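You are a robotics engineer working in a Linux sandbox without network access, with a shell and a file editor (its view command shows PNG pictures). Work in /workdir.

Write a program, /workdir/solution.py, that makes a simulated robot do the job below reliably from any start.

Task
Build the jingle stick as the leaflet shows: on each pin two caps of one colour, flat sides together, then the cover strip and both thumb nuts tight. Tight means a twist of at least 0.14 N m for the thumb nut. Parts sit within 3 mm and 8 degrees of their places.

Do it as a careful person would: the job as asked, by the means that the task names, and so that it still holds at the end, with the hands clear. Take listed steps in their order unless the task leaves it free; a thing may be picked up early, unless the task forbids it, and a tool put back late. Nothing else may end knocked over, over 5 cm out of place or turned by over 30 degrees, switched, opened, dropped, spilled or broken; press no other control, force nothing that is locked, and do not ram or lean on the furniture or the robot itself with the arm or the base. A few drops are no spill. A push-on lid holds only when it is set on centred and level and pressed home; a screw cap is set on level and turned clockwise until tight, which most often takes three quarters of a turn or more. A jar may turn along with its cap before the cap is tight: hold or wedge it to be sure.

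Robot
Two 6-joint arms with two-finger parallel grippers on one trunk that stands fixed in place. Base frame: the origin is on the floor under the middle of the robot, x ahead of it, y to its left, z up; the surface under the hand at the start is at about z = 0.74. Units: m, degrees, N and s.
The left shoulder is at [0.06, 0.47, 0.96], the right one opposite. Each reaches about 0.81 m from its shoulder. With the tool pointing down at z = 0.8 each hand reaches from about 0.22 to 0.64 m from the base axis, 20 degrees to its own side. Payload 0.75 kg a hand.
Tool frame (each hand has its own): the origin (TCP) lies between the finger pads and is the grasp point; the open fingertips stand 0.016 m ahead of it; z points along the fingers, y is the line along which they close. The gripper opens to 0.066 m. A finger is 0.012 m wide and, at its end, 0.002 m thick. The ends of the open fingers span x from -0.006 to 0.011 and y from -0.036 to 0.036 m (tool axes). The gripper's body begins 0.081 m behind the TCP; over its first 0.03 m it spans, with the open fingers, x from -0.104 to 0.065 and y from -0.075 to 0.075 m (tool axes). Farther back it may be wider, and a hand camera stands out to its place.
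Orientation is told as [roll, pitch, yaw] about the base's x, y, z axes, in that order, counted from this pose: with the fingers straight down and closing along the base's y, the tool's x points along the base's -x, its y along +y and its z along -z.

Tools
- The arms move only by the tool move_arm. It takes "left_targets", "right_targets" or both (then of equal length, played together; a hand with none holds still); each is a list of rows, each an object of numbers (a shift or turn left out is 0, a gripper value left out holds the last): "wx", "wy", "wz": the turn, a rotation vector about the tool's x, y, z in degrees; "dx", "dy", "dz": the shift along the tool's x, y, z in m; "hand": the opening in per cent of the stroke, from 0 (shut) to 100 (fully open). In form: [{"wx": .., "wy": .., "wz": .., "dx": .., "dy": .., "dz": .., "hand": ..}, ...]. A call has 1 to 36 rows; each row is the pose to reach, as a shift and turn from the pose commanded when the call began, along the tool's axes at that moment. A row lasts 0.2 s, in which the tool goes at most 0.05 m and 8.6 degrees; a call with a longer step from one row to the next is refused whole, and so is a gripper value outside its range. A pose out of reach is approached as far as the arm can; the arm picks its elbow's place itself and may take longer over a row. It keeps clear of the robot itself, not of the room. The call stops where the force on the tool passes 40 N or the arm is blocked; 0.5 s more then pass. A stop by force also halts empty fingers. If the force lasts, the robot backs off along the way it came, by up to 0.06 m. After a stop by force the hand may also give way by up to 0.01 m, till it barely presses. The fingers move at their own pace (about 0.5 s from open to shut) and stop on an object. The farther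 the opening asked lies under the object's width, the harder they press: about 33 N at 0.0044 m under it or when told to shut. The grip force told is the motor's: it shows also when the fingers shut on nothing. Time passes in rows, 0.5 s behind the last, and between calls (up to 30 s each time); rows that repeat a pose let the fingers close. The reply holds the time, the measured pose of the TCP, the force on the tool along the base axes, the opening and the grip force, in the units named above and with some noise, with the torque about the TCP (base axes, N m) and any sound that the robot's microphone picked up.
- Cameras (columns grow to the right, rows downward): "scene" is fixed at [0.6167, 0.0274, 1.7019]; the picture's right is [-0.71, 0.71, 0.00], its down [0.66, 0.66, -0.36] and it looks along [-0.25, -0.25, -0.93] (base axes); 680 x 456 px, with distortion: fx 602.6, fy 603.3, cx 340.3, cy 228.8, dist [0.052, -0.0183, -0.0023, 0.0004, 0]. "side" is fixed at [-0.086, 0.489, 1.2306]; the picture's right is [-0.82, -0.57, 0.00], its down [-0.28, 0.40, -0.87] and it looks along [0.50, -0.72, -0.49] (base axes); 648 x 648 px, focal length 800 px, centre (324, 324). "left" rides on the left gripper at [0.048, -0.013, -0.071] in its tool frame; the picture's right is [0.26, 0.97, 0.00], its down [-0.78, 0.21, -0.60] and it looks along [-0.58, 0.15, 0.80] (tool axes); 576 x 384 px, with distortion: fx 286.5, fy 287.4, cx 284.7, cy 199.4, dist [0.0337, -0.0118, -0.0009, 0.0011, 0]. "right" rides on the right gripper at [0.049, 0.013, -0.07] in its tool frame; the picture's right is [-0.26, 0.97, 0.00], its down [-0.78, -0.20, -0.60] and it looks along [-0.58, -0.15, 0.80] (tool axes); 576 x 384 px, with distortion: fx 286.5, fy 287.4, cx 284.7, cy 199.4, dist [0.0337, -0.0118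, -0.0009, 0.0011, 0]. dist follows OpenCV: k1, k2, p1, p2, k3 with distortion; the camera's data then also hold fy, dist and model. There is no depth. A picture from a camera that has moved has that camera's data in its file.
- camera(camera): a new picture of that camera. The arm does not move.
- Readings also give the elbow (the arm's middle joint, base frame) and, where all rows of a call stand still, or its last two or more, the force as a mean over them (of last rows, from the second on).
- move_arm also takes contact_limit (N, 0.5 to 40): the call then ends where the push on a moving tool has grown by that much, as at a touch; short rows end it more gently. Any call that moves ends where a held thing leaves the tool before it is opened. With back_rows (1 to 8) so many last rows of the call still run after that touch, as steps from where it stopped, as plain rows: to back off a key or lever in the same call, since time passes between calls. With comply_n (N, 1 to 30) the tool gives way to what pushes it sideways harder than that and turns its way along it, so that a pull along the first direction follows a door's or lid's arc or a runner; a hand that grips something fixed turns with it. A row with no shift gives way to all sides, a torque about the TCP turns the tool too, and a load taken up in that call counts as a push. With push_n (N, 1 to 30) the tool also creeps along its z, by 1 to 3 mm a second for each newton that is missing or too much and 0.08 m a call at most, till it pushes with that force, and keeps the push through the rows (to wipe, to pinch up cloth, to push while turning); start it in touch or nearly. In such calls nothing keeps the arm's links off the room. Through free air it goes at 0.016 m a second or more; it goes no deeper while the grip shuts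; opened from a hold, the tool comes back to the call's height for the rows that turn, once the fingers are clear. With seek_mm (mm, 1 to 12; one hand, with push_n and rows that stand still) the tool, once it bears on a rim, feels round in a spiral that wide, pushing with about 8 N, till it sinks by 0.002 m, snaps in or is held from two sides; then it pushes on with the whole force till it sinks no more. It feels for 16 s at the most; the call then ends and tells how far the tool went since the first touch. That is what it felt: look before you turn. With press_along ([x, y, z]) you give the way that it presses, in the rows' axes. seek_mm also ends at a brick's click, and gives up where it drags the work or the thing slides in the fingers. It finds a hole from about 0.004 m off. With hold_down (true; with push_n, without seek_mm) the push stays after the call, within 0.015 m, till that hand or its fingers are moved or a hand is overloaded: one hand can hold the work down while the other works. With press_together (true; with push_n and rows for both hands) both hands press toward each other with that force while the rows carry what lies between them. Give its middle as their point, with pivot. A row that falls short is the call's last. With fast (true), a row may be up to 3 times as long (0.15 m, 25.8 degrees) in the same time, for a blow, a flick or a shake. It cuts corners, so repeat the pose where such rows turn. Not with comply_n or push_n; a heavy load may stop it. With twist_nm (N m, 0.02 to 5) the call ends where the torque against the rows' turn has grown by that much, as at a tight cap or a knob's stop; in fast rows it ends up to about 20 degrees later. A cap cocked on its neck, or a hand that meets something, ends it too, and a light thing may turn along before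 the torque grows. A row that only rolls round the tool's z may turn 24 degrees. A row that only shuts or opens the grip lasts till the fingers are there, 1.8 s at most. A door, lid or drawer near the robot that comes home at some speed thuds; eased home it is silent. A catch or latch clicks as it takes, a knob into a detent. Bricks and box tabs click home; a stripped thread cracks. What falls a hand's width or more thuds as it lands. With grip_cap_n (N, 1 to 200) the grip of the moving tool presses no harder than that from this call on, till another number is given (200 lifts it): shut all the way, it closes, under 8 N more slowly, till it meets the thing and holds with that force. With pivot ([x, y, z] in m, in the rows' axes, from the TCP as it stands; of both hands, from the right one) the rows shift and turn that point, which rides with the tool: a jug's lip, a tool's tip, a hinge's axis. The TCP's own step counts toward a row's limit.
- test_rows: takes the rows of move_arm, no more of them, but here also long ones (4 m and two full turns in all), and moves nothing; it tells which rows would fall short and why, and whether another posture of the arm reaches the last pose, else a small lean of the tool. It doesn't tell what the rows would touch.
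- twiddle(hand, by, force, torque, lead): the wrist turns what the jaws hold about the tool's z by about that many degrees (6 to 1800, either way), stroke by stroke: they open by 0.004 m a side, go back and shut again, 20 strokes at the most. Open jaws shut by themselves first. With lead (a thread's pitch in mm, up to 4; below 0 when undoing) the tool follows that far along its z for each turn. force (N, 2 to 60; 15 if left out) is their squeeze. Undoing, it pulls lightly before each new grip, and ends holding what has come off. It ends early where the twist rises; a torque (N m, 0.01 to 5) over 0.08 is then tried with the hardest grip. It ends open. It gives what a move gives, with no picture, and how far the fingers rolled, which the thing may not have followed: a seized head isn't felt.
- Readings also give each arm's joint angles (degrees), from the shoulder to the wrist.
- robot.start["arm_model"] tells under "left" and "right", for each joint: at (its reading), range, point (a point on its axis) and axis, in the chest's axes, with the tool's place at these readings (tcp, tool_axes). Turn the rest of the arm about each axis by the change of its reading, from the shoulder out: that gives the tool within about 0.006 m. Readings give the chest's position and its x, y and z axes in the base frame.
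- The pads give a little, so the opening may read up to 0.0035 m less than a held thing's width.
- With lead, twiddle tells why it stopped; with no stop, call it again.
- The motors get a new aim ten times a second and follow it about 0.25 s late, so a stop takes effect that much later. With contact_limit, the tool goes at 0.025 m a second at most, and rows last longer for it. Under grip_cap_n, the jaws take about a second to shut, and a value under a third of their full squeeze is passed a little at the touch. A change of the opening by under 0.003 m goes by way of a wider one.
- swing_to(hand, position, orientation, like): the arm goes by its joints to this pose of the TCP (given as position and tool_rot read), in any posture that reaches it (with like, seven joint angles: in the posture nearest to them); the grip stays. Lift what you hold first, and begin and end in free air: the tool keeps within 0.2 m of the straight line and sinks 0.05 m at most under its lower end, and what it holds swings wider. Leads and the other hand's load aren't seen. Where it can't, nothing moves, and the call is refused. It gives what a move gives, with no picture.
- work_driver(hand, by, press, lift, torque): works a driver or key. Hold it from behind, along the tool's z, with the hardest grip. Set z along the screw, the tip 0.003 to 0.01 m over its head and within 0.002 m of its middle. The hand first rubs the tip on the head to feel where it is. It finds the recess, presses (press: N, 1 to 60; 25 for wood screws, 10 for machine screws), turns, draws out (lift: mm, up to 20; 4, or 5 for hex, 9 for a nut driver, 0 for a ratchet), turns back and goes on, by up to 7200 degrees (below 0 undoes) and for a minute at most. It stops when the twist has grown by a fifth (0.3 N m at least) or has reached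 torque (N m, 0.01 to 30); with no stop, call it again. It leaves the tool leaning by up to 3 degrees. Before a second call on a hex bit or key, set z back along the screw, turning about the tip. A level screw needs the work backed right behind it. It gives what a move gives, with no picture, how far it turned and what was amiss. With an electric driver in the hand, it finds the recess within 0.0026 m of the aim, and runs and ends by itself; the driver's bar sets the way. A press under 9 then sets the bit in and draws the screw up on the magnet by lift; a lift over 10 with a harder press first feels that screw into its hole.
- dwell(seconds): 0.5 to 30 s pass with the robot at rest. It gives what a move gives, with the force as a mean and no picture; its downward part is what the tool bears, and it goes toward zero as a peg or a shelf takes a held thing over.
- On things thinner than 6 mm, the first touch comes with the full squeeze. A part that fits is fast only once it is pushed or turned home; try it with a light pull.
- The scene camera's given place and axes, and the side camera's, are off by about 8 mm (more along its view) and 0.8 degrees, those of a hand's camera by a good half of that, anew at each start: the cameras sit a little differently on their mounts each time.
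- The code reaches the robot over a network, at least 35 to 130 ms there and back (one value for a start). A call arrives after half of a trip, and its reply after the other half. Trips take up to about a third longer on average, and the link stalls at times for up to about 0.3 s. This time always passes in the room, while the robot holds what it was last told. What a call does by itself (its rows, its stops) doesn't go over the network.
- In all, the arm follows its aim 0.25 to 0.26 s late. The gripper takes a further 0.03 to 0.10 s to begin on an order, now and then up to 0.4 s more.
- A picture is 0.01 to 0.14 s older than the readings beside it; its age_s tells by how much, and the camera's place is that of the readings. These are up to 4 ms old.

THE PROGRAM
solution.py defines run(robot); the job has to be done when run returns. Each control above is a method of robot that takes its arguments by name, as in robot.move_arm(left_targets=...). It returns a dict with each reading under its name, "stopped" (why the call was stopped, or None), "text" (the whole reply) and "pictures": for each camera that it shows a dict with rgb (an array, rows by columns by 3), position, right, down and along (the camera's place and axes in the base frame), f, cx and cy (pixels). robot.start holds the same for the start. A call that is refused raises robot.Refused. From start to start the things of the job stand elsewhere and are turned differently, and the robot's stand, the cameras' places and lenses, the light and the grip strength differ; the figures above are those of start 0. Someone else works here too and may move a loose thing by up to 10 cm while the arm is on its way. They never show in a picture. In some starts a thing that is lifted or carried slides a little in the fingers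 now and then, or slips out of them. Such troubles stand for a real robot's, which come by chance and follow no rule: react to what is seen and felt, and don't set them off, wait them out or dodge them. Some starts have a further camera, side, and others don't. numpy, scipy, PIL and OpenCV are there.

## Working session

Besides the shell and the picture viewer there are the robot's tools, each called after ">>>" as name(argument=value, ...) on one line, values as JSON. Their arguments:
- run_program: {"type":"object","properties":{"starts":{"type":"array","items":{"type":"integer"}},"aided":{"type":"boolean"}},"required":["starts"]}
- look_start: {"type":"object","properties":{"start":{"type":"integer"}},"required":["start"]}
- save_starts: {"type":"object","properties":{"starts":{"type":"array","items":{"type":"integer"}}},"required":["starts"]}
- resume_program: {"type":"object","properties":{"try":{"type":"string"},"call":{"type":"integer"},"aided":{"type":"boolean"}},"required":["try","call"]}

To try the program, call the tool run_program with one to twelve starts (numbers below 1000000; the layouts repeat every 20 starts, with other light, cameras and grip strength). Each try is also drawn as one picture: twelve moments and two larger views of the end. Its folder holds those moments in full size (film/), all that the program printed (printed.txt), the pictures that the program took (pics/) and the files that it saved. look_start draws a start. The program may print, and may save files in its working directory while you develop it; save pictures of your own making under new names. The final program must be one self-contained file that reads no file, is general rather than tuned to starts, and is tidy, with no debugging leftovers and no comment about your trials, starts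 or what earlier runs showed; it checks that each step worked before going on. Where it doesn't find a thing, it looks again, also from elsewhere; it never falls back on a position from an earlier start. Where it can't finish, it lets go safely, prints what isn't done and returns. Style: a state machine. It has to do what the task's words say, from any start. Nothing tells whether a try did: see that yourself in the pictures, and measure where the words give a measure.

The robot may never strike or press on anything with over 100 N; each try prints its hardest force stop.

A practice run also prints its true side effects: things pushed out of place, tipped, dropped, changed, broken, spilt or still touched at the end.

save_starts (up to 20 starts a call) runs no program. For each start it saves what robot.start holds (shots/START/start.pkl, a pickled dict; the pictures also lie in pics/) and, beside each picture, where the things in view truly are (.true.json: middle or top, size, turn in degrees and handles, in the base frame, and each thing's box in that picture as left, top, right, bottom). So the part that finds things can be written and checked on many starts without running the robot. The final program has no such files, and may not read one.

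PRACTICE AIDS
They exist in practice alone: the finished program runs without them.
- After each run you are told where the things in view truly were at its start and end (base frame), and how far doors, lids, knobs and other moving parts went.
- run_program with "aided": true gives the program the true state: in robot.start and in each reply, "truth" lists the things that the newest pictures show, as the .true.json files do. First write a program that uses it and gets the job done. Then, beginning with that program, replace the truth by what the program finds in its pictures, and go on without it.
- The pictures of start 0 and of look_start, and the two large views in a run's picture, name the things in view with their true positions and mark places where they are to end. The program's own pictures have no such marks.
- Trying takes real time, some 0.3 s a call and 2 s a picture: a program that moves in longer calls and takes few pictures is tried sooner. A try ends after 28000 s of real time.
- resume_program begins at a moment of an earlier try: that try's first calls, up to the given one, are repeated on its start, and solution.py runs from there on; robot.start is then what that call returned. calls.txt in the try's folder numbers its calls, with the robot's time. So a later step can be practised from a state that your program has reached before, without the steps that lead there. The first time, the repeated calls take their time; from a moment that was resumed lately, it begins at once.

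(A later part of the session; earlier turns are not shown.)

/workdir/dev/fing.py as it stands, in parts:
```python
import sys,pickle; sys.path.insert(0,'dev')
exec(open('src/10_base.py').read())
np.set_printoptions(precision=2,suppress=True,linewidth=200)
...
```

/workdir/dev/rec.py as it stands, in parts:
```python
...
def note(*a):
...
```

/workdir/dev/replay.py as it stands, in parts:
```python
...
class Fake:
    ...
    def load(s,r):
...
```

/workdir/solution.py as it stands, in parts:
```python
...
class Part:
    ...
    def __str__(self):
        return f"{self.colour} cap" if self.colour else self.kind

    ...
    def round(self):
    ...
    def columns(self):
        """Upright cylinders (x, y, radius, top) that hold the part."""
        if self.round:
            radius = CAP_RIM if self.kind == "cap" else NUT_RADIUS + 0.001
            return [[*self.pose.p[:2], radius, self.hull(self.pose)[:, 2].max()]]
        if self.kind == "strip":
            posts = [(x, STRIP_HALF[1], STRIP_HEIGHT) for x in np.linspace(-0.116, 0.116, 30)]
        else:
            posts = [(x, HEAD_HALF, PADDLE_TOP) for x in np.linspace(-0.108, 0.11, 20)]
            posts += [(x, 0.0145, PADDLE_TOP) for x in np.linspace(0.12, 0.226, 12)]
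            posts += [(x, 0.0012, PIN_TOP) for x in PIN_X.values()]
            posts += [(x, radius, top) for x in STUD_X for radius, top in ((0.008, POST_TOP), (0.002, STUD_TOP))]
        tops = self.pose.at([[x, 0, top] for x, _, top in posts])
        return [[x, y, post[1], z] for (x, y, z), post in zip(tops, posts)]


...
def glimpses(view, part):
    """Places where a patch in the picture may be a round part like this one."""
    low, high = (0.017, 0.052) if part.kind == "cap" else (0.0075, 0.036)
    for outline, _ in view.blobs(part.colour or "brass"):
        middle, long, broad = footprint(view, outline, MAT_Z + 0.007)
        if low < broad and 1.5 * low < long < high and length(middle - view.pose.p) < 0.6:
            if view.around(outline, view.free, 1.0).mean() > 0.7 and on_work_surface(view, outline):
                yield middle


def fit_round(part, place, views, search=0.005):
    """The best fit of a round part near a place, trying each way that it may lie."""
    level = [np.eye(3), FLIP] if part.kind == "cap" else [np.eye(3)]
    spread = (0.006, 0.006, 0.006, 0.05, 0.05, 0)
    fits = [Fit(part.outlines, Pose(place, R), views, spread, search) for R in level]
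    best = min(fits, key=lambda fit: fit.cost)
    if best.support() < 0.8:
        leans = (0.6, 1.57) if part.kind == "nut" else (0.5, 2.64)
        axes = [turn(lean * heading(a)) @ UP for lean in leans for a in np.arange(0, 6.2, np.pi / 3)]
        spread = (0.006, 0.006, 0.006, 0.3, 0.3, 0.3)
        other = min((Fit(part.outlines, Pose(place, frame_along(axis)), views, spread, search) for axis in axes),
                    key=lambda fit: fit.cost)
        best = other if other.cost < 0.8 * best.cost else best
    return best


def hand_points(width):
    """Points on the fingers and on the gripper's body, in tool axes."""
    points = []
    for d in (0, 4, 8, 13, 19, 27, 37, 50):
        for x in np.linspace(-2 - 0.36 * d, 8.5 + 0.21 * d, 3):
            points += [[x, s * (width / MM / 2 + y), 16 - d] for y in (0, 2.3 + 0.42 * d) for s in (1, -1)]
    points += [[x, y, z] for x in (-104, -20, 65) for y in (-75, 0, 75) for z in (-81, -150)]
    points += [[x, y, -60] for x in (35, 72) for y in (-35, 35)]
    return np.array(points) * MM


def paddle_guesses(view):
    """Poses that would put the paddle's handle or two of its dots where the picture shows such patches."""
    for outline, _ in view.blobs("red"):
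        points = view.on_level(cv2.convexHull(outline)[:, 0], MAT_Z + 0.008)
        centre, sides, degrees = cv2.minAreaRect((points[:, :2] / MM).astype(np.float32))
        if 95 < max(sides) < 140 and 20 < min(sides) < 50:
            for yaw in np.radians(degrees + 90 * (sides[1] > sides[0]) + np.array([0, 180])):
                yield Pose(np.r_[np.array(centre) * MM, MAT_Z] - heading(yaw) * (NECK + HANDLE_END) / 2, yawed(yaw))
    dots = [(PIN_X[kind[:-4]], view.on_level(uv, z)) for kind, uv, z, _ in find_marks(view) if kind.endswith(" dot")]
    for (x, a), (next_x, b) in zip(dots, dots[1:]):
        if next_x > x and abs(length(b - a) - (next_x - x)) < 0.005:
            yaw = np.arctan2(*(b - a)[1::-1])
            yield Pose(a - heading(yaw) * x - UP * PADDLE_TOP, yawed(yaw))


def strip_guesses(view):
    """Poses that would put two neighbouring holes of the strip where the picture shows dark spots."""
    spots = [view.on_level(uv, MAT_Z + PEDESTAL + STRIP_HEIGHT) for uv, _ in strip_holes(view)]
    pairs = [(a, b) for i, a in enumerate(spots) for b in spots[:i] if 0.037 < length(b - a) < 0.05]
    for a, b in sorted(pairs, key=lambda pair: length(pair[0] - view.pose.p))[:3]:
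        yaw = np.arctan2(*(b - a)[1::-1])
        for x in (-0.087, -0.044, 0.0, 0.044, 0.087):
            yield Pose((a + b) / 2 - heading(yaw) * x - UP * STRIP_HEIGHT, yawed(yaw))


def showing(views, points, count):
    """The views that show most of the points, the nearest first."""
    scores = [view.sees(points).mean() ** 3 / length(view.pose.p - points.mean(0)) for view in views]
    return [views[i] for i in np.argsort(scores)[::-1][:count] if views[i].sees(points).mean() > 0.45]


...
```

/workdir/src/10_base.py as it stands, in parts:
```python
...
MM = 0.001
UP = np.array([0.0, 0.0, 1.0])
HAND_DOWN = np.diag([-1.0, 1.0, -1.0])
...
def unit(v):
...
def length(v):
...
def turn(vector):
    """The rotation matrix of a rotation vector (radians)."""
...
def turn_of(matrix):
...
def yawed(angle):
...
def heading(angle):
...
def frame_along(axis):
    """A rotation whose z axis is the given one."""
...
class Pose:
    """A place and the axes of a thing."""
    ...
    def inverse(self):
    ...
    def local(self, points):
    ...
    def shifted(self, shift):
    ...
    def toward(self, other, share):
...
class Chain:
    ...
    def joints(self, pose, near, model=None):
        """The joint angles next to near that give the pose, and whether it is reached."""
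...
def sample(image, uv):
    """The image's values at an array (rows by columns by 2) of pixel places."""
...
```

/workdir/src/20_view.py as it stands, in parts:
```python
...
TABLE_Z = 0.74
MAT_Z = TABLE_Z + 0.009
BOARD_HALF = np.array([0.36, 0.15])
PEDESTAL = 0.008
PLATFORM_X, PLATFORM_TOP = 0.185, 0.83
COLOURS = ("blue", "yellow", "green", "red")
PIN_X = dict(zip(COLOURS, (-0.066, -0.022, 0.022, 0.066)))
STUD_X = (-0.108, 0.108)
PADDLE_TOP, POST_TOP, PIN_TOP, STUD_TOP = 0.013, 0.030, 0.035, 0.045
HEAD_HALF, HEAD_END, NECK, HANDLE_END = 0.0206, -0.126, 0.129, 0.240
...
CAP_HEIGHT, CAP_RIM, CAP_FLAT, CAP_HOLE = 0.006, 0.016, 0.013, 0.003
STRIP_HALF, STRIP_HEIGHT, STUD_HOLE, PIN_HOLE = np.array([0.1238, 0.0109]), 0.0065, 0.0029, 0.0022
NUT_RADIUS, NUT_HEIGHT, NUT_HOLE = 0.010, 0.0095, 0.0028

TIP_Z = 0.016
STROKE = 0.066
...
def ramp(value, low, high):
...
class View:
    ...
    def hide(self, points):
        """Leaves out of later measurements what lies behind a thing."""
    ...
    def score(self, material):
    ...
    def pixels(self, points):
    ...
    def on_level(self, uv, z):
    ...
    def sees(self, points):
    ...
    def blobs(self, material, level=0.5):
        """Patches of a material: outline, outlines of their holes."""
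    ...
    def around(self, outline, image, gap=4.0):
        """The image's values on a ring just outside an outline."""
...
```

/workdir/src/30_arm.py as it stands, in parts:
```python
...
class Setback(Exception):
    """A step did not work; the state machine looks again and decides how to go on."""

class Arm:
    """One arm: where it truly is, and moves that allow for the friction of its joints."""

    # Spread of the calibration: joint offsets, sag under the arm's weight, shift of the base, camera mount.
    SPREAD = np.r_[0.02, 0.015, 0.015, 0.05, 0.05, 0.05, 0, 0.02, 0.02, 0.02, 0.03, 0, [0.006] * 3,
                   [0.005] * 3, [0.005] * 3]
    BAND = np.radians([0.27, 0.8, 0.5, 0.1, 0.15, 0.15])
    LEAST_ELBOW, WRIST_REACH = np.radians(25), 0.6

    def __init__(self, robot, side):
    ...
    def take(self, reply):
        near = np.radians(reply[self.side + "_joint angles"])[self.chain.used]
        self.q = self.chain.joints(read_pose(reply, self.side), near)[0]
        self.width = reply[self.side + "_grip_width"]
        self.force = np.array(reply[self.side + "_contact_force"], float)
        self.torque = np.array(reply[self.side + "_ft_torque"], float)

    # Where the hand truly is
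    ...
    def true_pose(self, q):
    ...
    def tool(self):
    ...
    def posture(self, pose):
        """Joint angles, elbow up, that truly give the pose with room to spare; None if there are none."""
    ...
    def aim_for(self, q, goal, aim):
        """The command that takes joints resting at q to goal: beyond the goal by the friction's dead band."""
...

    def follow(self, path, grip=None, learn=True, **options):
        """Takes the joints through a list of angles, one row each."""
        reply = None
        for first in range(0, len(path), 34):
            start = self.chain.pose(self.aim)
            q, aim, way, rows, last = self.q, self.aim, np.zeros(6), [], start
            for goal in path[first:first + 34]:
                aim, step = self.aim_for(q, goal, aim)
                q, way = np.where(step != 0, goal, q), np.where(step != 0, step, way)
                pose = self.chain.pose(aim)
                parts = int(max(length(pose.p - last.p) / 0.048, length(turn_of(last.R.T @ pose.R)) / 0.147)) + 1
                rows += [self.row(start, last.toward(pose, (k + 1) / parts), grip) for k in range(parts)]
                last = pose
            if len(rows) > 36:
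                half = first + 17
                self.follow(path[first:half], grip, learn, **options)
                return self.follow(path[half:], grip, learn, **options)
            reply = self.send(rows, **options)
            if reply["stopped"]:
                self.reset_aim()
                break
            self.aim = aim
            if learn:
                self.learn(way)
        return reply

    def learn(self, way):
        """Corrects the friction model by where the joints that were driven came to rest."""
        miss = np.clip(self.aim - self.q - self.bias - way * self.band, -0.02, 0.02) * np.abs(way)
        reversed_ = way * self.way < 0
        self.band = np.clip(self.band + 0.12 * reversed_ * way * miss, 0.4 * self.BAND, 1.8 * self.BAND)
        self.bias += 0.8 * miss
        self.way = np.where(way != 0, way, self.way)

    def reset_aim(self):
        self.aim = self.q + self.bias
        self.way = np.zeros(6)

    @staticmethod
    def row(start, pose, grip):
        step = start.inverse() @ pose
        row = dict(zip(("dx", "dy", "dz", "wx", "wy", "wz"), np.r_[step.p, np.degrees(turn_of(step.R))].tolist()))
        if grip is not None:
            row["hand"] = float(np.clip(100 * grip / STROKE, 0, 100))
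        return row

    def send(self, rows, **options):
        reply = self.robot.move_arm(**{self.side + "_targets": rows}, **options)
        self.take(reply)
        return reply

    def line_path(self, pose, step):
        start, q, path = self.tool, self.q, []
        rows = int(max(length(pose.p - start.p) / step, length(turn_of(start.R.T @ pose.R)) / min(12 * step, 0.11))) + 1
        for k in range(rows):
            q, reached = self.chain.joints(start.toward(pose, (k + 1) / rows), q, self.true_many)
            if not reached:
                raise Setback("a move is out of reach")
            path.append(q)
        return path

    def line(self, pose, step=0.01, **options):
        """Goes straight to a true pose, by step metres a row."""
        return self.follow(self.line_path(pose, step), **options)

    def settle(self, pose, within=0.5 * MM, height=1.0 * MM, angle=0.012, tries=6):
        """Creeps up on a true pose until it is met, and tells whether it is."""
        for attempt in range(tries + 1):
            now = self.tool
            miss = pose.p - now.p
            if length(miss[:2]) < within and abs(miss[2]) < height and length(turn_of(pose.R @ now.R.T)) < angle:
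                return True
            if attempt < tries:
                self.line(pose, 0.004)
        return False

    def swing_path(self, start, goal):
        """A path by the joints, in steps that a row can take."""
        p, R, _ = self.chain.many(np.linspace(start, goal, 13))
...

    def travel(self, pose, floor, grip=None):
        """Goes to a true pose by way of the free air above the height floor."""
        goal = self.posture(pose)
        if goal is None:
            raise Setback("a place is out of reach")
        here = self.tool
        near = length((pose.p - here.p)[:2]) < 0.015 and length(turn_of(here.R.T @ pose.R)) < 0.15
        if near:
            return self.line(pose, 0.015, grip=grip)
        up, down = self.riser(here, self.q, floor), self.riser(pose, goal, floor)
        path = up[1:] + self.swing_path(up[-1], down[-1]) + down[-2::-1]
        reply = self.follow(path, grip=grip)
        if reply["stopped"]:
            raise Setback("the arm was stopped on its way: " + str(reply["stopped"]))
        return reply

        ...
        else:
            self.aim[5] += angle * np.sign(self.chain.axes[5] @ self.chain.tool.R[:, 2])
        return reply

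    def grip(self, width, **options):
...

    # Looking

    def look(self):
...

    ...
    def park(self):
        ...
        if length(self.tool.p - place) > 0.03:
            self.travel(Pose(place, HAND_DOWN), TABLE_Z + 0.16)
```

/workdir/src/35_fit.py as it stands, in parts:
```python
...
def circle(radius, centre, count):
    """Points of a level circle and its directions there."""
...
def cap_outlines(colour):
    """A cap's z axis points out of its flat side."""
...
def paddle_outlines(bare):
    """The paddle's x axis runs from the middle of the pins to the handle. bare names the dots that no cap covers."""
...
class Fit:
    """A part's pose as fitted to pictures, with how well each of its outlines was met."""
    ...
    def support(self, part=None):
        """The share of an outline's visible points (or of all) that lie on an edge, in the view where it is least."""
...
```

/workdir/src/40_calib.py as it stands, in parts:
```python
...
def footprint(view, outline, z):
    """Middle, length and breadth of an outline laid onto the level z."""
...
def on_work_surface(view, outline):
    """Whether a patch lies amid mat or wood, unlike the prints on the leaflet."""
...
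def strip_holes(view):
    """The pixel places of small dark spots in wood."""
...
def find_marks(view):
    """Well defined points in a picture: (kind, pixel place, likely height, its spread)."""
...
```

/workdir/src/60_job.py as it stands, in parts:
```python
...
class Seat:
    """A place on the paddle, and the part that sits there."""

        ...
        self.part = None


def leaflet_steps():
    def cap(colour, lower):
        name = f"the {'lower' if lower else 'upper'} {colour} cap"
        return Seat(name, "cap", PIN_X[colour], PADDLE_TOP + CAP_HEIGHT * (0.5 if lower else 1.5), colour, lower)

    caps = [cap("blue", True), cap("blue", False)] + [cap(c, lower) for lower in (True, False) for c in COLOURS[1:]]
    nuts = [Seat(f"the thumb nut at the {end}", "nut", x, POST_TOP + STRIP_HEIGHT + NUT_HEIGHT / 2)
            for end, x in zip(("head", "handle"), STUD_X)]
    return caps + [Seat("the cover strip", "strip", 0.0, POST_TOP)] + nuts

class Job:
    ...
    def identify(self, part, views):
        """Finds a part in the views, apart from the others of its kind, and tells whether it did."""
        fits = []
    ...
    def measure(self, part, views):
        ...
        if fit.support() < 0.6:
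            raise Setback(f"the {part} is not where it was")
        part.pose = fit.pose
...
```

```bash
cd /workdir; cp -r src src_v1; python3 - <<'E'
import re
p='src/20_view.py'; s=open(p).read()
s=s.replace("PADDLE_TOP, POST_TOP, PIN_TOP, STUD_TOP = 0.013, 0.030, 0.035, 0.045","PADDLE_TOP, POST_TOP, PIN_TOP, STUD_TOP = 0.013, 0.0305, 0.035, 0.045")
s=s.replace("NUT_RADIUS, NUT_HEIGHT, NUT_HOLE = 0.010, 0.0095, 0.0028","NUT_RADIUS, NUT_HEIGHT, NUT_HOLE = 0.010, 0.0095, 0.0028\nNUT_HOME, NUT_TRAVEL, PITCH = 0.0428, 0.004, 0.0007")
open(p,'w').write(s)

p='src/30_arm.py'; s=open(p).read()
s=s.replace('''        self.force = np.array(reply[self.side + "_contact_force"], float)
        self.torque = np.array(reply[self.side + "_ft_torque"], float)
''','''        self.squeeze = reply[self.side + "_finger_force"]
        self.force = np.array(reply[self.side + "_contact_force"], float)
        self.twist = float(reply[self.side + "_ft_torque"][2])
''')
a=s.index('    def follow(self'); b=s.index('    def learn(self')
s=s[:a]+'''    def follow(self, path, grip=None):
        """Takes the joints through a list of angles, a row or a few for each."""
        while path:
            start = last = self.chain.pose(self.aim)
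            q, aim, way, rows = self.q, self.aim, np.zeros(6), []
            while path and len(rows) < 32:
                goal, path = path[0], path[1:]
                aim, step = self.aim_for(q, goal, aim)
                q, way = np.where(step != 0, goal, q), np.where(step != 0, step, way)
                pose = self.chain.pose(aim)
                parts = int(max(length(pose.p - last.p) / 0.048, length(turn_of(last.R.T @ pose.R)) / 0.147)) + 1
                rows += [self.row(start.inverse() @ last.toward(pose, (k + 1) / parts), grip) for k in range(parts)]
                last = pose
            stopped = self.send(rows)
            if stopped:
                raise Setback(stopped)
            self.aim = aim
            self.learn(way)

'''+s[b:]
a=s.index('    def reset_aim'); b=s.index('    def settle(')
s=s[:a]+'''    @staticmethod
    def row(step, grip):
        row = dict(zip(("dx", "dy", "dz", "wx", "wy", "wz"), np.r_[step.p, np.degrees(turn_of(step.R))].tolist()))
        if grip is not None:
            row["hand"] = float(np.clip(100 * grip / STROKE, 0, 100))
        return row

    def send(self, rows, **options):
        """Plays rows, and tells why they were stopped if they were."""
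        try:
            reply = self.robot.move_arm(**{self.side + "_targets": rows}, **options)
        except self.robot.Refused as refusal:
            raise Setback(f"a move was refused: {refusal}") from refusal
        self.take(reply)
        if reply["stopped"]:
            self.aim, self.way = self.q + self.bias, np.zeros(6)
        return reply["stopped"]

    def line(self, pose, step=0.01, grip=None):
        """Goes straight to a true pose, by step metres a row."""
        start, q, path = self.tool, self.q, []
        rows = int(max(length(pose.p - start.p) / step, length(turn_of(start.R.T @ pose.R)) / min(12 * step, 0.11))) + 1
        for k in range(rows):
            q, reached = self.chain.joints(start.toward(pose, (k + 1) / rows), q, self.true_many)
            if not reached:
                raise Setback("a move is out of reach")
            path.append(q)
        self.follow(path, grip)

    def lift(self, height, grip=None):
        self.follow(self.riser(self.q, self.tool.p[2] + height, 0.006)[1:], grip)

'''+s[b:]
a=s.index('    def travel(self'); b=s.index('    # Looking')
s=s[:a]+'''    def at_height(self, q, z):
        """The joint angles that put the tool straight above or below where q does."""
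        pose = self.true_pose(q)
        moved, reached = self.chain.joints(pose.shifted(UP * (z - pose.p[2])), q, self.true_many)
        return moved if reached else q

    def riser(self, q, z, step=0.015):
        """The joint angles on the way straight up to the height z."""
        path, start = [q], self.true_pose(q).p[2]
        for height in np.linspace(start, z, int(np.ceil(max(z - start, 0) / step)) + 1)[1:]:
            path.append(self.at_height(path[-1], height))
        return path

    def travel(self, pose, floor, grip=None):
        """Goes to a true pose through free air; floor gives the least height for each tool pose on the way."""
        goal = self.posture(pose)
        if goal is None:
            raise Setback("a place is out of reach")
        here = self.tool
        if length((pose.p - here.p)[:2]) < 0.015 and length(turn_of(here.R.T @ pose.R)) < 0.15:
            return self.line(pose, 0.012, grip)
        swing = [self.q] + self.swing_path(self.q, goal)
        heights = ndimage.maximum_filter1d([floor(self.true_pose(q)) for q in swing], 3)
        heights = np.maximum(heights, np.linspace(here.p[2], pose.p[2], len(swing)))
        over = [self.at_height(q, z) for q, z in zip(swing[1:-1], heights[1:-1])]
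        self.follow(self.riser(self.q, heights[0])[1:] + over + self.riser(goal, heights[-1])[::-1], grip)

    def roll(self, angle, pace, **options):
        """Turns the hand about its own axis, clockwise as seen from the wrist, by pace radians a row."""
        turns = np.linspace(0, np.degrees(angle), int(np.ceil(abs(angle) / pace)) + 1)[1:]
        stopped = self.send([{"wz": float(degrees)} for degrees in turns], **options)
        if not stopped:
            self.aim[5] -= angle
        return stopped

    def grip(self, width):
        """Opens or shuts the fingers with the arm at rest."""
        self.send([self.row(Pose(np.zeros(3)), width)])

'''+s[b:]
s=s.replace("self.travel(Pose(place, HAND_DOWN), TABLE_Z + 0.16)","self.travel(Pose(place, HAND_DOWN), overhead)")
s=s.replace('''class Arm:
''','''def overhead(_):
    """A height for the empty hand that clears everything on the table."""
    return MAT_Z + 0.11


class Arm:
''')
open(p,'w').write(s.rstrip()+'\n\n\n')

p='src/35_fit.py'; s=open(p).read().lstrip('\n')
s=s.rstrip()+'''

    def weakest(self):
        """The support of the worst outline that shows well."""
        met, shown = np.sum(self.met, 0), np.sum(self.shown, 0)
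        return float(np.min(met[shown >= 12] / shown[shown >= 12], initial=1.0))


'''
open(p,'w').write(s)
p='src/40_calib.py'; s=open(p).read(); open(p,'w').write(s.strip('\n')+'\n\n\n')
p='src/10_base.py'; s=open(p).read(); open(p,'w').write(s.strip('\n')+'\n\n\n')
p='src/20_view.py'; s=open(p).read(); open(p,'w').write(s.strip('\n')+'\n\n\n')
E
cat > src/50_world.py <<'E'
# ----------------------------------------------------------------------------------------------------------------------
# What lies where
# ----------------------------------------------------------------------------------------------------------------------

FLIP = Pose(np.zeros(3), turn([np.pi, 0.0, 0.0]))


def spun(angle):
    return Pose(np.zeros(3), yawed(angle))


def upright(pose):
    """The pose of a round part, told with its z axis up."""
    return pose if pose.R[2, 2] >= 0 else pose @ FLIP


def levelled(pose):
    axis = pose.R[:, 2] * np.sign(pose.R[2, 2])
    return Pose(pose.p, turn(unit(np.cross(axis, UP)) * pose.lean) @ pose.R)


class Part:
    """A loose part. While it is lost, its pose is where it was last known to be."""

    WIDTHS = {"cap": 0.0305, "nut": 0.0196, "strip": 0.021, "paddle": 0.0405}

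    def __init__(self, kind, colour=None):
        self.kind, self.colour = kind, colour
        self.round = kind in ("cap", "nut")
        self.width = self.WIDTHS[kind]
        self.opening = self.width + 0.018
        self.pose, self.lost, self.seat, self.offset = None, True, None, None

    def __str__(self):
        return f"{self.colour} cap" if self.colour else self.kind

    @property
    def flat_up(self):
        return self.pose.R[2, 2] > 0

    def hull(self, pose, margin=0.0):
        """Points on the rims of the part, top and bottom."""
        if self.round:
            radius, height = (CAP_RIM, CAP_HEIGHT) if self.kind == "cap" else (NUT_RADIUS, NUT_HEIGHT)
            rims = [circle(radius + margin, s * UP * (height / 2 + margin), 16)[0] for s in (1, -1)]
            return pose.at(np.concatenate(rims))
        if self.kind == "strip":
            (end, half), start, top = STRIP_HALF, -STRIP_HALF[0], STRIP_HEIGHT
        else:
            start, end, half, top = HEAD_END, HANDLE_END, HEAD_HALF, PADDLE_TOP
        return pose.at([[x, s * (half + margin), z] for x in np.linspace(start - margin, end + margin, 16)
                        for s in (1, -1) for z in (-margin, top + margin)])

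    def columns(self, pose):
        """Upright cylinders (x, y, radius, top) that hold the part."""
        if self.round:
            radius = CAP_RIM if self.kind == "cap" else NUT_RADIUS + 0.001
            return np.array([[*pose.p[:2], radius, self.hull(pose)[:, 2].max()]])
        if self.kind == "strip":
            posts = [(x, STRIP_HALF[1], STRIP_HEIGHT) for x in np.linspace(-0.114, 0.114, 30)]
        else:
            posts = [(x, HEAD_HALF, PADDLE_TOP) for x in np.linspace(-0.108, 0.11, 20)]
            posts += [(x, 0.0145, PADDLE_TOP) for x in np.linspace(0.12, 0.226, 12)]
            posts += [(x, 0.0012, PIN_TOP) for x in PIN_X.values()]
            posts += [(x, radius, top) for x in STUD_X for radius, top in ((0.008, POST_TOP), (0.002, STUD_TOP))]
        posts = np.array(posts)
        tops = pose.at(posts * [1, 0, 1])
        return np.column_stack([tops[:, :2], posts[:, 1], tops[:, 2]])


class Seat:
    """A place on the paddle, and the part that sits there."""

    def __init__(self, name, kind, x, z, colour=None, flat_up=True):
        self.name, self.kind, self.colour, self.flat_up = name, kind, colour, flat_up
        self.place = np.array([x, 0.0, z])
        self.part, self.tight = None, False


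def leaflet_steps():
    def cap(colour, lower):
        name = f"the {'lower' if lower else 'upper'} {colour} cap"
        return Seat(name, "cap", PIN_X[colour], PADDLE_TOP + CAP_HEIGHT * (0.5 if lower else 1.5), colour, lower)

    caps = [cap("blue", True), cap("blue", False)] + [cap(c, lower) for lower in (True, False) for c in COLOURS[1:]]
    nuts = [Seat(f"the thumb nut at the {end}", "nut", x, NUT_HOME + NUT_TRAVEL)
            for end, x in zip(("head", "handle"), STUD_X)]
    return caps + [Seat("the cover strip", "strip", 0.0, POST_TOP)] + nuts


def find_board(views):
    """The pose of the mat's middle, x pointing away from the robot, or None."""
    pitch = 0.004
    xs, ys = np.meshgrid(np.arange(0.1, 0.72, pitch), np.arange(-0.8, 0.8, pitch), indexing="ij")
    ground = np.stack([xs, ys, np.full_like(xs, MAT_Z)], -1)
    grey, count = np.zeros(xs.shape), np.zeros(xs.shape)
    for view in views:
        uv = view.pixels(ground)
        shown = sample(view.free, uv) * (view.pose.local(ground)[..., 2] > 0.05) * (xs > PLATFORM_X)
        grey += shown * sample((2 * view.score("mat") * ramp(view.bright, 35, 55) - 1).astype(np.float32), uv)
        count += shown
    votes = (grey / np.maximum(count, 1)).astype(np.float32)
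    size = tuple(int(round(2 * half / pitch)) for half in BOARD_HALF[::-1])
    best = None
    for degrees in np.arange(-15, 15.1, 0.75):
        warp = cv2.getRotationMatrix2D((xs.shape[1] / 2, xs.shape[0] / 2), degrees, 1.0)
        inner = cv2.boxFilter(cv2.warpAffine(votes, warp, xs.shape[::-1]), -1, size, borderType=cv2.BORDER_CONSTANT)
        _, value, _, at = cv2.minMaxLoc(inner)
        if best is None or value > best[0]:
            best = value, degrees, cv2.invertAffineTransform(warp) @ [at[0] - 0.5, at[1] - 0.5, 1]
    value, degrees, (column, row) = best
    return Pose([0.1 + row * pitch, -0.8 + column * pitch, MAT_Z], yawed(-np.radians(degrees))) if value > 0.2 else None


def glimpses(view, part):
    """Places where a patch in the picture may be a round part like this one."""
    low, high = (0.017, 0.052) if part.kind == "cap" else (0.0075, 0.036)
    for outline, _ in view.blobs(part.colour or "brass"):
        middle, long, broad = footprint(view, outline, MAT_Z + 0.007)
        if low < broad and 1.5 * low < long < high and length(middle - view.pose.p) < 0.6:
            if view.around(outline, view.free, 1.0).mean() > 0.7 and on_work_surface(view, outline):
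                yield middle


def paddle_guesses(view):
    """Poses that would put the paddle's handle or two of its dots where the picture shows such patches."""
    for outline, _ in view.blobs("red"):
        points = view.on_level(cv2.convexHull(outline)[:, 0], MAT_Z + 0.008)
        centre, sides, degrees = cv2.minAreaRect((points[:, :2] / MM).astype(np.float32))
        if 95 < max(sides) < 140 and 20 < min(sides) < 50:
            for yaw in np.radians(degrees + 90 * (sides[1] > sides[0]) + np.array([0, 180])):
                yield Pose(np.r_[np.array(centre) * MM, MAT_Z] - heading(yaw) * (NECK + HANDLE_END) / 2, yawed(yaw))
    dots = [(PIN_X[kind[:-4]], view.on_level(uv, z)) for kind, uv, z, _ in find_marks(view) if kind.endswith(" dot")]
    for (x, a), (next_x, b) in zip(dots, dots[1:]):
        if next_x > x and abs(length(b - a) - (next_x - x)) < 0.005:
            yaw = np.arctan2(*(b - a)[1::-1])
            yield Pose(a - heading(yaw) * x - UP * PADDLE_TOP, yawed(yaw))


def strip_guesses(view):
    """Poses that would put two neighbouring holes of the strip where the picture shows dark spots."""
    spots = [view.on_level(uv, MAT_Z + PEDESTAL + STRIP_HEIGHT) for uv, _ in strip_holes(view)]
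    pairs = [(a, b) for i, a in enumerate(spots) for b in spots[:i] if 0.037 < length(b - a) < 0.05]
    for a, b in sorted(pairs, key=lambda pair: length(pair[0] - view.pose.p))[:3]:
        yaw = np.arctan2(*(b - a)[1::-1])
        for x in (-0.087, -0.044, 0.0, 0.044, 0.087):
            yield Pose((a + b) / 2 - heading(yaw) * x - UP * STRIP_HEIGHT, yawed(yaw))


def showing(views, points, count):
    """The views that show most of the points, the nearest first."""
    scores = [view.sees(points).mean() ** 3 / length(view.pose.p - points.mean(0)) for view in views]
    return [views[i] for i in np.argsort(scores)[::-1][:count] if views[i].sees(points).mean() > 0.45]


def hand_points(width):
    """Points on the fingers and on the gripper's body, in tool axes."""
    points = []
    for d in (0, 4, 8, 13, 19, 27, 37, 50):
        for x in np.linspace(-2 - 0.36 * d, 8.5 + 0.21 * d, 3):
            points += [[x, s * (width / MM / 2 + y), 16 - d] for y in (0, 2.3 + 0.42 * d) for s in (1, -1)]
    points += [[x, y, z] for x in (-104, -20, 65) for y in (-75, 0, 75) for z in (-81, -150)]
    points += [[x, y, -60] for x in (35, 72) for y in (-35, 35)]
    return np.array(points) * MM


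class Bench:
    """What is known of the things on the table, and the room that they leave."""

    def __init__(self):
        self.paddle, self.strip = Part("paddle"), Part("strip")
        self.loose = [Part("cap", colour) for colour in COLOURS for _ in range(2)]
        self.loose += [self.strip, Part("nut"), Part("nut")]
        self.seats = leaflet_steps()
        self.board, self.fixtures = None, []

    # Seats

    def seat_pose(self, seat):
        return self.paddle.pose @ Pose(seat.place)

    def sits(self, seat, pose):
        """Whether a part with this pose is in the seat."""
        miss = self.seat_pose(seat).local(pose.p)
        if seat.kind == "strip":
            ends = self.seat_pose(seat).local(pose.at([[x, 0, 0] for x in STUD_X]))
            return np.abs(np.abs(ends) - [STUD_X[1], 0, 0]).max() < 0.0035
        right_way_up = seat.kind == "nut" or (pose.R[2, 2] > 0) == seat.flat_up
        return right_way_up and length(miss[:2]) < 0.0032 and abs(miss[2]) < 0.003 and pose.lean < 0.14

    def fill(self, seat, part, pose):
        seat.part, part.seat, part.lost = part, seat, False
        part.pose, part.offset = pose, self.paddle.pose.inverse() @ pose

    @staticmethod
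    def empty(seat):
        seat.part.seat, seat.part.lost = None, True
        seat.part, seat.tight = None, False

    def put(self, part, pose):
        """Notes where a part is; what sits on the paddle goes along with it."""
        part.pose, part.lost = pose, False
        if part is self.paddle:
            for seat in self.seats:
                if seat.part:
                    seat.part.pose = pose @ seat.part.offset

    # Finding and measuring

    def outlines(self, part):
        if part is self.paddle:
            return paddle_outlines([s.colour for s in self.seats if s.kind == "cap" and s.flat_up and not s.part])
        return {"nut": nut_outlines, "strip": strip_outlines, "cap": cap_outlines(part.colour)}[part.kind]

    def fit_round(self, part, place, views):
        """The best fit of a round part near a place, trying each way that it may lie."""
        def best_of(axes, spread):
            return min((Fit(self.outlines(part), Pose(place, frame_along(axis)), views, spread, 0.005) for axis in axes),
                       key=lambda fit: fit.cost)

        best = best_of([UP, -UP] if part.kind == "cap" else [UP], (0.006, 0.006, 0.006, 0.05, 0.05, 0))
        if best.support() < 0.85 or best.pose.lean > 0.1:
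            leans = (0.6, 1.57) if part.kind == "nut" else (0.4, 2.74)
            axes = [turn(lean * heading(a)) @ UP for lean in leans for a in np.arange(0, 6.2, np.pi / 3)]
            other = best_of(axes, (0.006, 0.006, 0.006, 0.3, 0.3, 0.3))
            best = other if other.cost < 0.8 * best.cost else best
        return best

    def fit_long(self, part, guess, views, search):
        """The fit of the strip or the paddle; it is taken to lie level unless that fits badly."""
        height = 0.0005 if part is self.paddle else 0.004
        level = levelled(Pose(np.r_[guess.p[:2], MAT_Z] if part is self.paddle else guess.p, guess.R))
        best = Fit(self.outlines(part), level, views, (search, search, height, 0.002, 0.002, 0.1), search)
        if best.support() < 0.75:
            other = Fit(self.outlines(part), guess, views, (search, search, 0.006, 0.1, 0.05, 0.1), search)
            best = other if other.cost < 0.7 * best.cost else best
        return best

    def note_fit(self, part, fit):
        askew = fit.pose.lean > (0.1 if part.round else 0.02)
        self.put(part, fit.pose if askew else levelled(fit.pose))

    def identify(self, part, views):
        """Finds a part in the views, apart from the others of its kind, and tells whether it did."""
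        fits = []
        if part.round:
            taken = [other.pose.p for other in self.loose if other is not part and not other.lost and other.round
                     and (other.colour or "yellow") == (part.colour or "yellow")]
            for place in [place for view in views for place in glimpses(view, part)]:
                if all(length((place - other)[:2]) > 0.016 for other in taken):
                    chosen = showing(views, part.hull(Pose(place), 0.003), 3)
                    taken.append(place)
                    fits += [self.fit_round(part, place, chosen)] if chosen else []
        else:
            for view in views:
                for guess in strip_guesses(view) if part is self.strip else paddle_guesses(view):
                    chosen = showing(views, guess.at([[x, 0, 0] for x in np.linspace(-0.12, 0.12, 13)]), 2)
                    if chosen and not any(length(fit.pose.p - guess.p) < 0.01 for fit in fits):
                        fits.append(self.fit_long(part, guess, chosen, 0.012))
        best = max(fits, key=lambda fit: fit.support(), default=None)
        if best and best.support() > 0.55:
            self.note_fit(part, best)
            note("found", part, part.pose.p, part.pose.R[:, 2], np.degrees(part.pose.yaw), best.support())
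        return not part.lost

    def measure(self, part, views):
        """Brings a part's pose up to date from views of where it is thought to be."""
        if part is self.paddle:
            for view in views:
                for seat in self.seats:
                    if seat.part:
                        view.hide(seat.part.hull(seat.part.pose, 0.002))
        if part.round:
            fit = self.fit_round(part, part.pose.p, views)
        else:
            fit = self.fit_long(part, part.pose, views, 0.006)
        note("measure", part, fit.pose.p, "moved", (fit.pose.p - part.pose.p) / MM, np.degrees(fit.pose.yaw - part.pose.yaw) * (not part.round), "lean", np.degrees(fit.pose.lean), fit.met[-1], fit.shown[-1], fit.error[:2] / MM)
        if fit.support() < 0.55 or fit.weakest() < 0.25:
            part.lost = True
            raise Setback(f"the {part} is not where it was")
        self.note_fit(part, fit)

    def note_pedestals(self):
        """The caps and the strip are served on pedestals, which stay when they are gone."""
        for part in self.loose:
            if not part.lost and part.kind == "cap":
                self.fixtures.append([*part.pose.p[:2], 0.014, MAT_Z + PEDESTAL])
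        if not self.strip.lost:
            self.fixtures += [[*self.strip.pose.at([x, y, 0])[:2], 0.008, MAT_Z + PEDESTAL]
                              for x in (-0.087, 0.087) for y in (-0.016, 0.0, 0.016)]

    # Room

    def columns(self, spare=None):
        """Upright cylinders that hold everything but the part spare and what sits on it."""
        parts = [part for part in [self.paddle] + self.loose
                 if not part.lost and part is not spare and not (part.seat and spare is self.paddle)]
        return np.concatenate([np.reshape(self.fixtures, (-1, 4))] + [part.columns(part.pose) for part in parts])

    def inside_board(self, points):
        """How far within the board's edges the points are."""
        return (BOARD_HALF - np.abs(self.board.local(points)[:, :2])).min(1)

    def ground(self, points):
        return np.where(self.inside_board(points) > -0.004, MAT_Z, TABLE_Z)

    def headroom(self, points, columns, margin):
        """How high the points stay over the ground, and over the columns that come within margin of them."""
        beside = np.linalg.norm(points[:, None, :2] - columns[:, :2], axis=2) < columns[:, 2] + margin
        tops = np.where(beside, columns[:, 3], 0.0).max(1, initial=0.0)
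        return float((points[:, 2] - np.maximum(tops, self.ground(points))).min())

    def clearance(self, points, columns):
        """How far the points stay from the columns, the robot's platform and the leaflet behind the board."""
        apart = np.linalg.norm(points[:, None, :2] - columns[:, :2], axis=2) - columns[:, 2]
        x, y, z = self.board.local(points).T
        return min(np.maximum(apart, points[:, 2:] - columns[:, 3]).min(initial=1.0),
                   np.maximum(points[:, 0] - PLATFORM_X, points[:, 2] - PLATFORM_TOP).min() - 0.005,
                   np.maximum.reduce([0.16 + 0.45 * z - x, np.abs(y) - 0.34, z - 0.28]).min())


E
sed -i 's/^BOARD_HALF = np.array(\[0.36, 0.15\])/BOARD_HALF = np.array([0.15, 0.36])/' src/20_view.py
python3 - <<'E'
import json,glob,numpy as np
for s in range(20):
    T={}
    for f in glob.glob(f'/workdir/shots/{s}/pics/*.true.json'):
        for t in json.load(open(f))['things']:
            T[(t['name'],tuple(np.round(t['centre'],3)))]=t
    g=lambda n:[t for k,t in T.items() if n in k[0]]
    print(s,[(t['name'][:12],t['centre'],t['size'],t['yaw']) for t in T.values() if not any(w in t['name'] for w in ('cap','nut','paddle','strip','board','t-shirt'))])
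E
```

```text
0 []
1 [('jingle stick', [0.712, -0.118, 0.873], [0.42, 0.193, 0.265], -102.0), ('shirt basket', [0.6, -0.675, 0.765], [0.3, 0.23, 0.05], -180.0)]
2 []
3 [('jingle stick', [0.644, -0.105, 0.873], [0.42, 0.193, 0.265], -87.0)]
4 [('jingle stick', [0.652, -0.295, 0.873], [0.42, 0.193, 0.265], -91.0)]
5 []
6 [('jingle stick', [0.711, -0.128, 0.873], [0.42, 0.193, 0.265], -86.0)]
7 [('jingle stick', [0.697, -0.2, 0.873], [0.42, 0.193, 0.265], -103.0)]
8 [('jingle stick', [0.702, -0.076, 0.873], [0.42, 0.193, 0.265], -91.0)]
9 [('jingle stick', [0.66, -0.008, 0.873], [0.42, 0.193, 0.265], -90.0)]
10 [('jingle stick', [0.699, -0.207, 0.873], [0.42, 0.193, 0.265], -86.0)]
11 [('jingle stick', [0.705, -0.116, 0.873], [0.42, 0.193, 0.265], -89.0)]
12 [('jingle stick', [0.675, -0.212, 0.873], [0.42, 0.193, 0.265], -86.0)]
13 [('jingle stick', [0.67, 0.0, 0.873], [0.42, 0.193, 0.265], -81.0)]
14 [('jingle stick', [0.693, -0.311, 0.873], [0.42, 0.193, 0.265], -90.0)]
15 [('jingle stick', [0.687, 0.05, 0.873], [0.42, 0.193, 0.265], -87.0)]
16 [('jingle stick', [0.69, -0.074, 0.873], [0.42, 0.193, 0.265], -90.0)]
17 [('jingle stick', [0.667, -0.16, 0.873], [0.42, 0.193, 0.265], -95.0)]
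18 [('jingle stick', [0.654, -0.032, 0.873], [0.42, 0.193, 0.265], -88.0)]
19 [('jingle stick', [0.693, -0.141, 0.873], [0.42, 0.193, 0.265], -97.0)]
```

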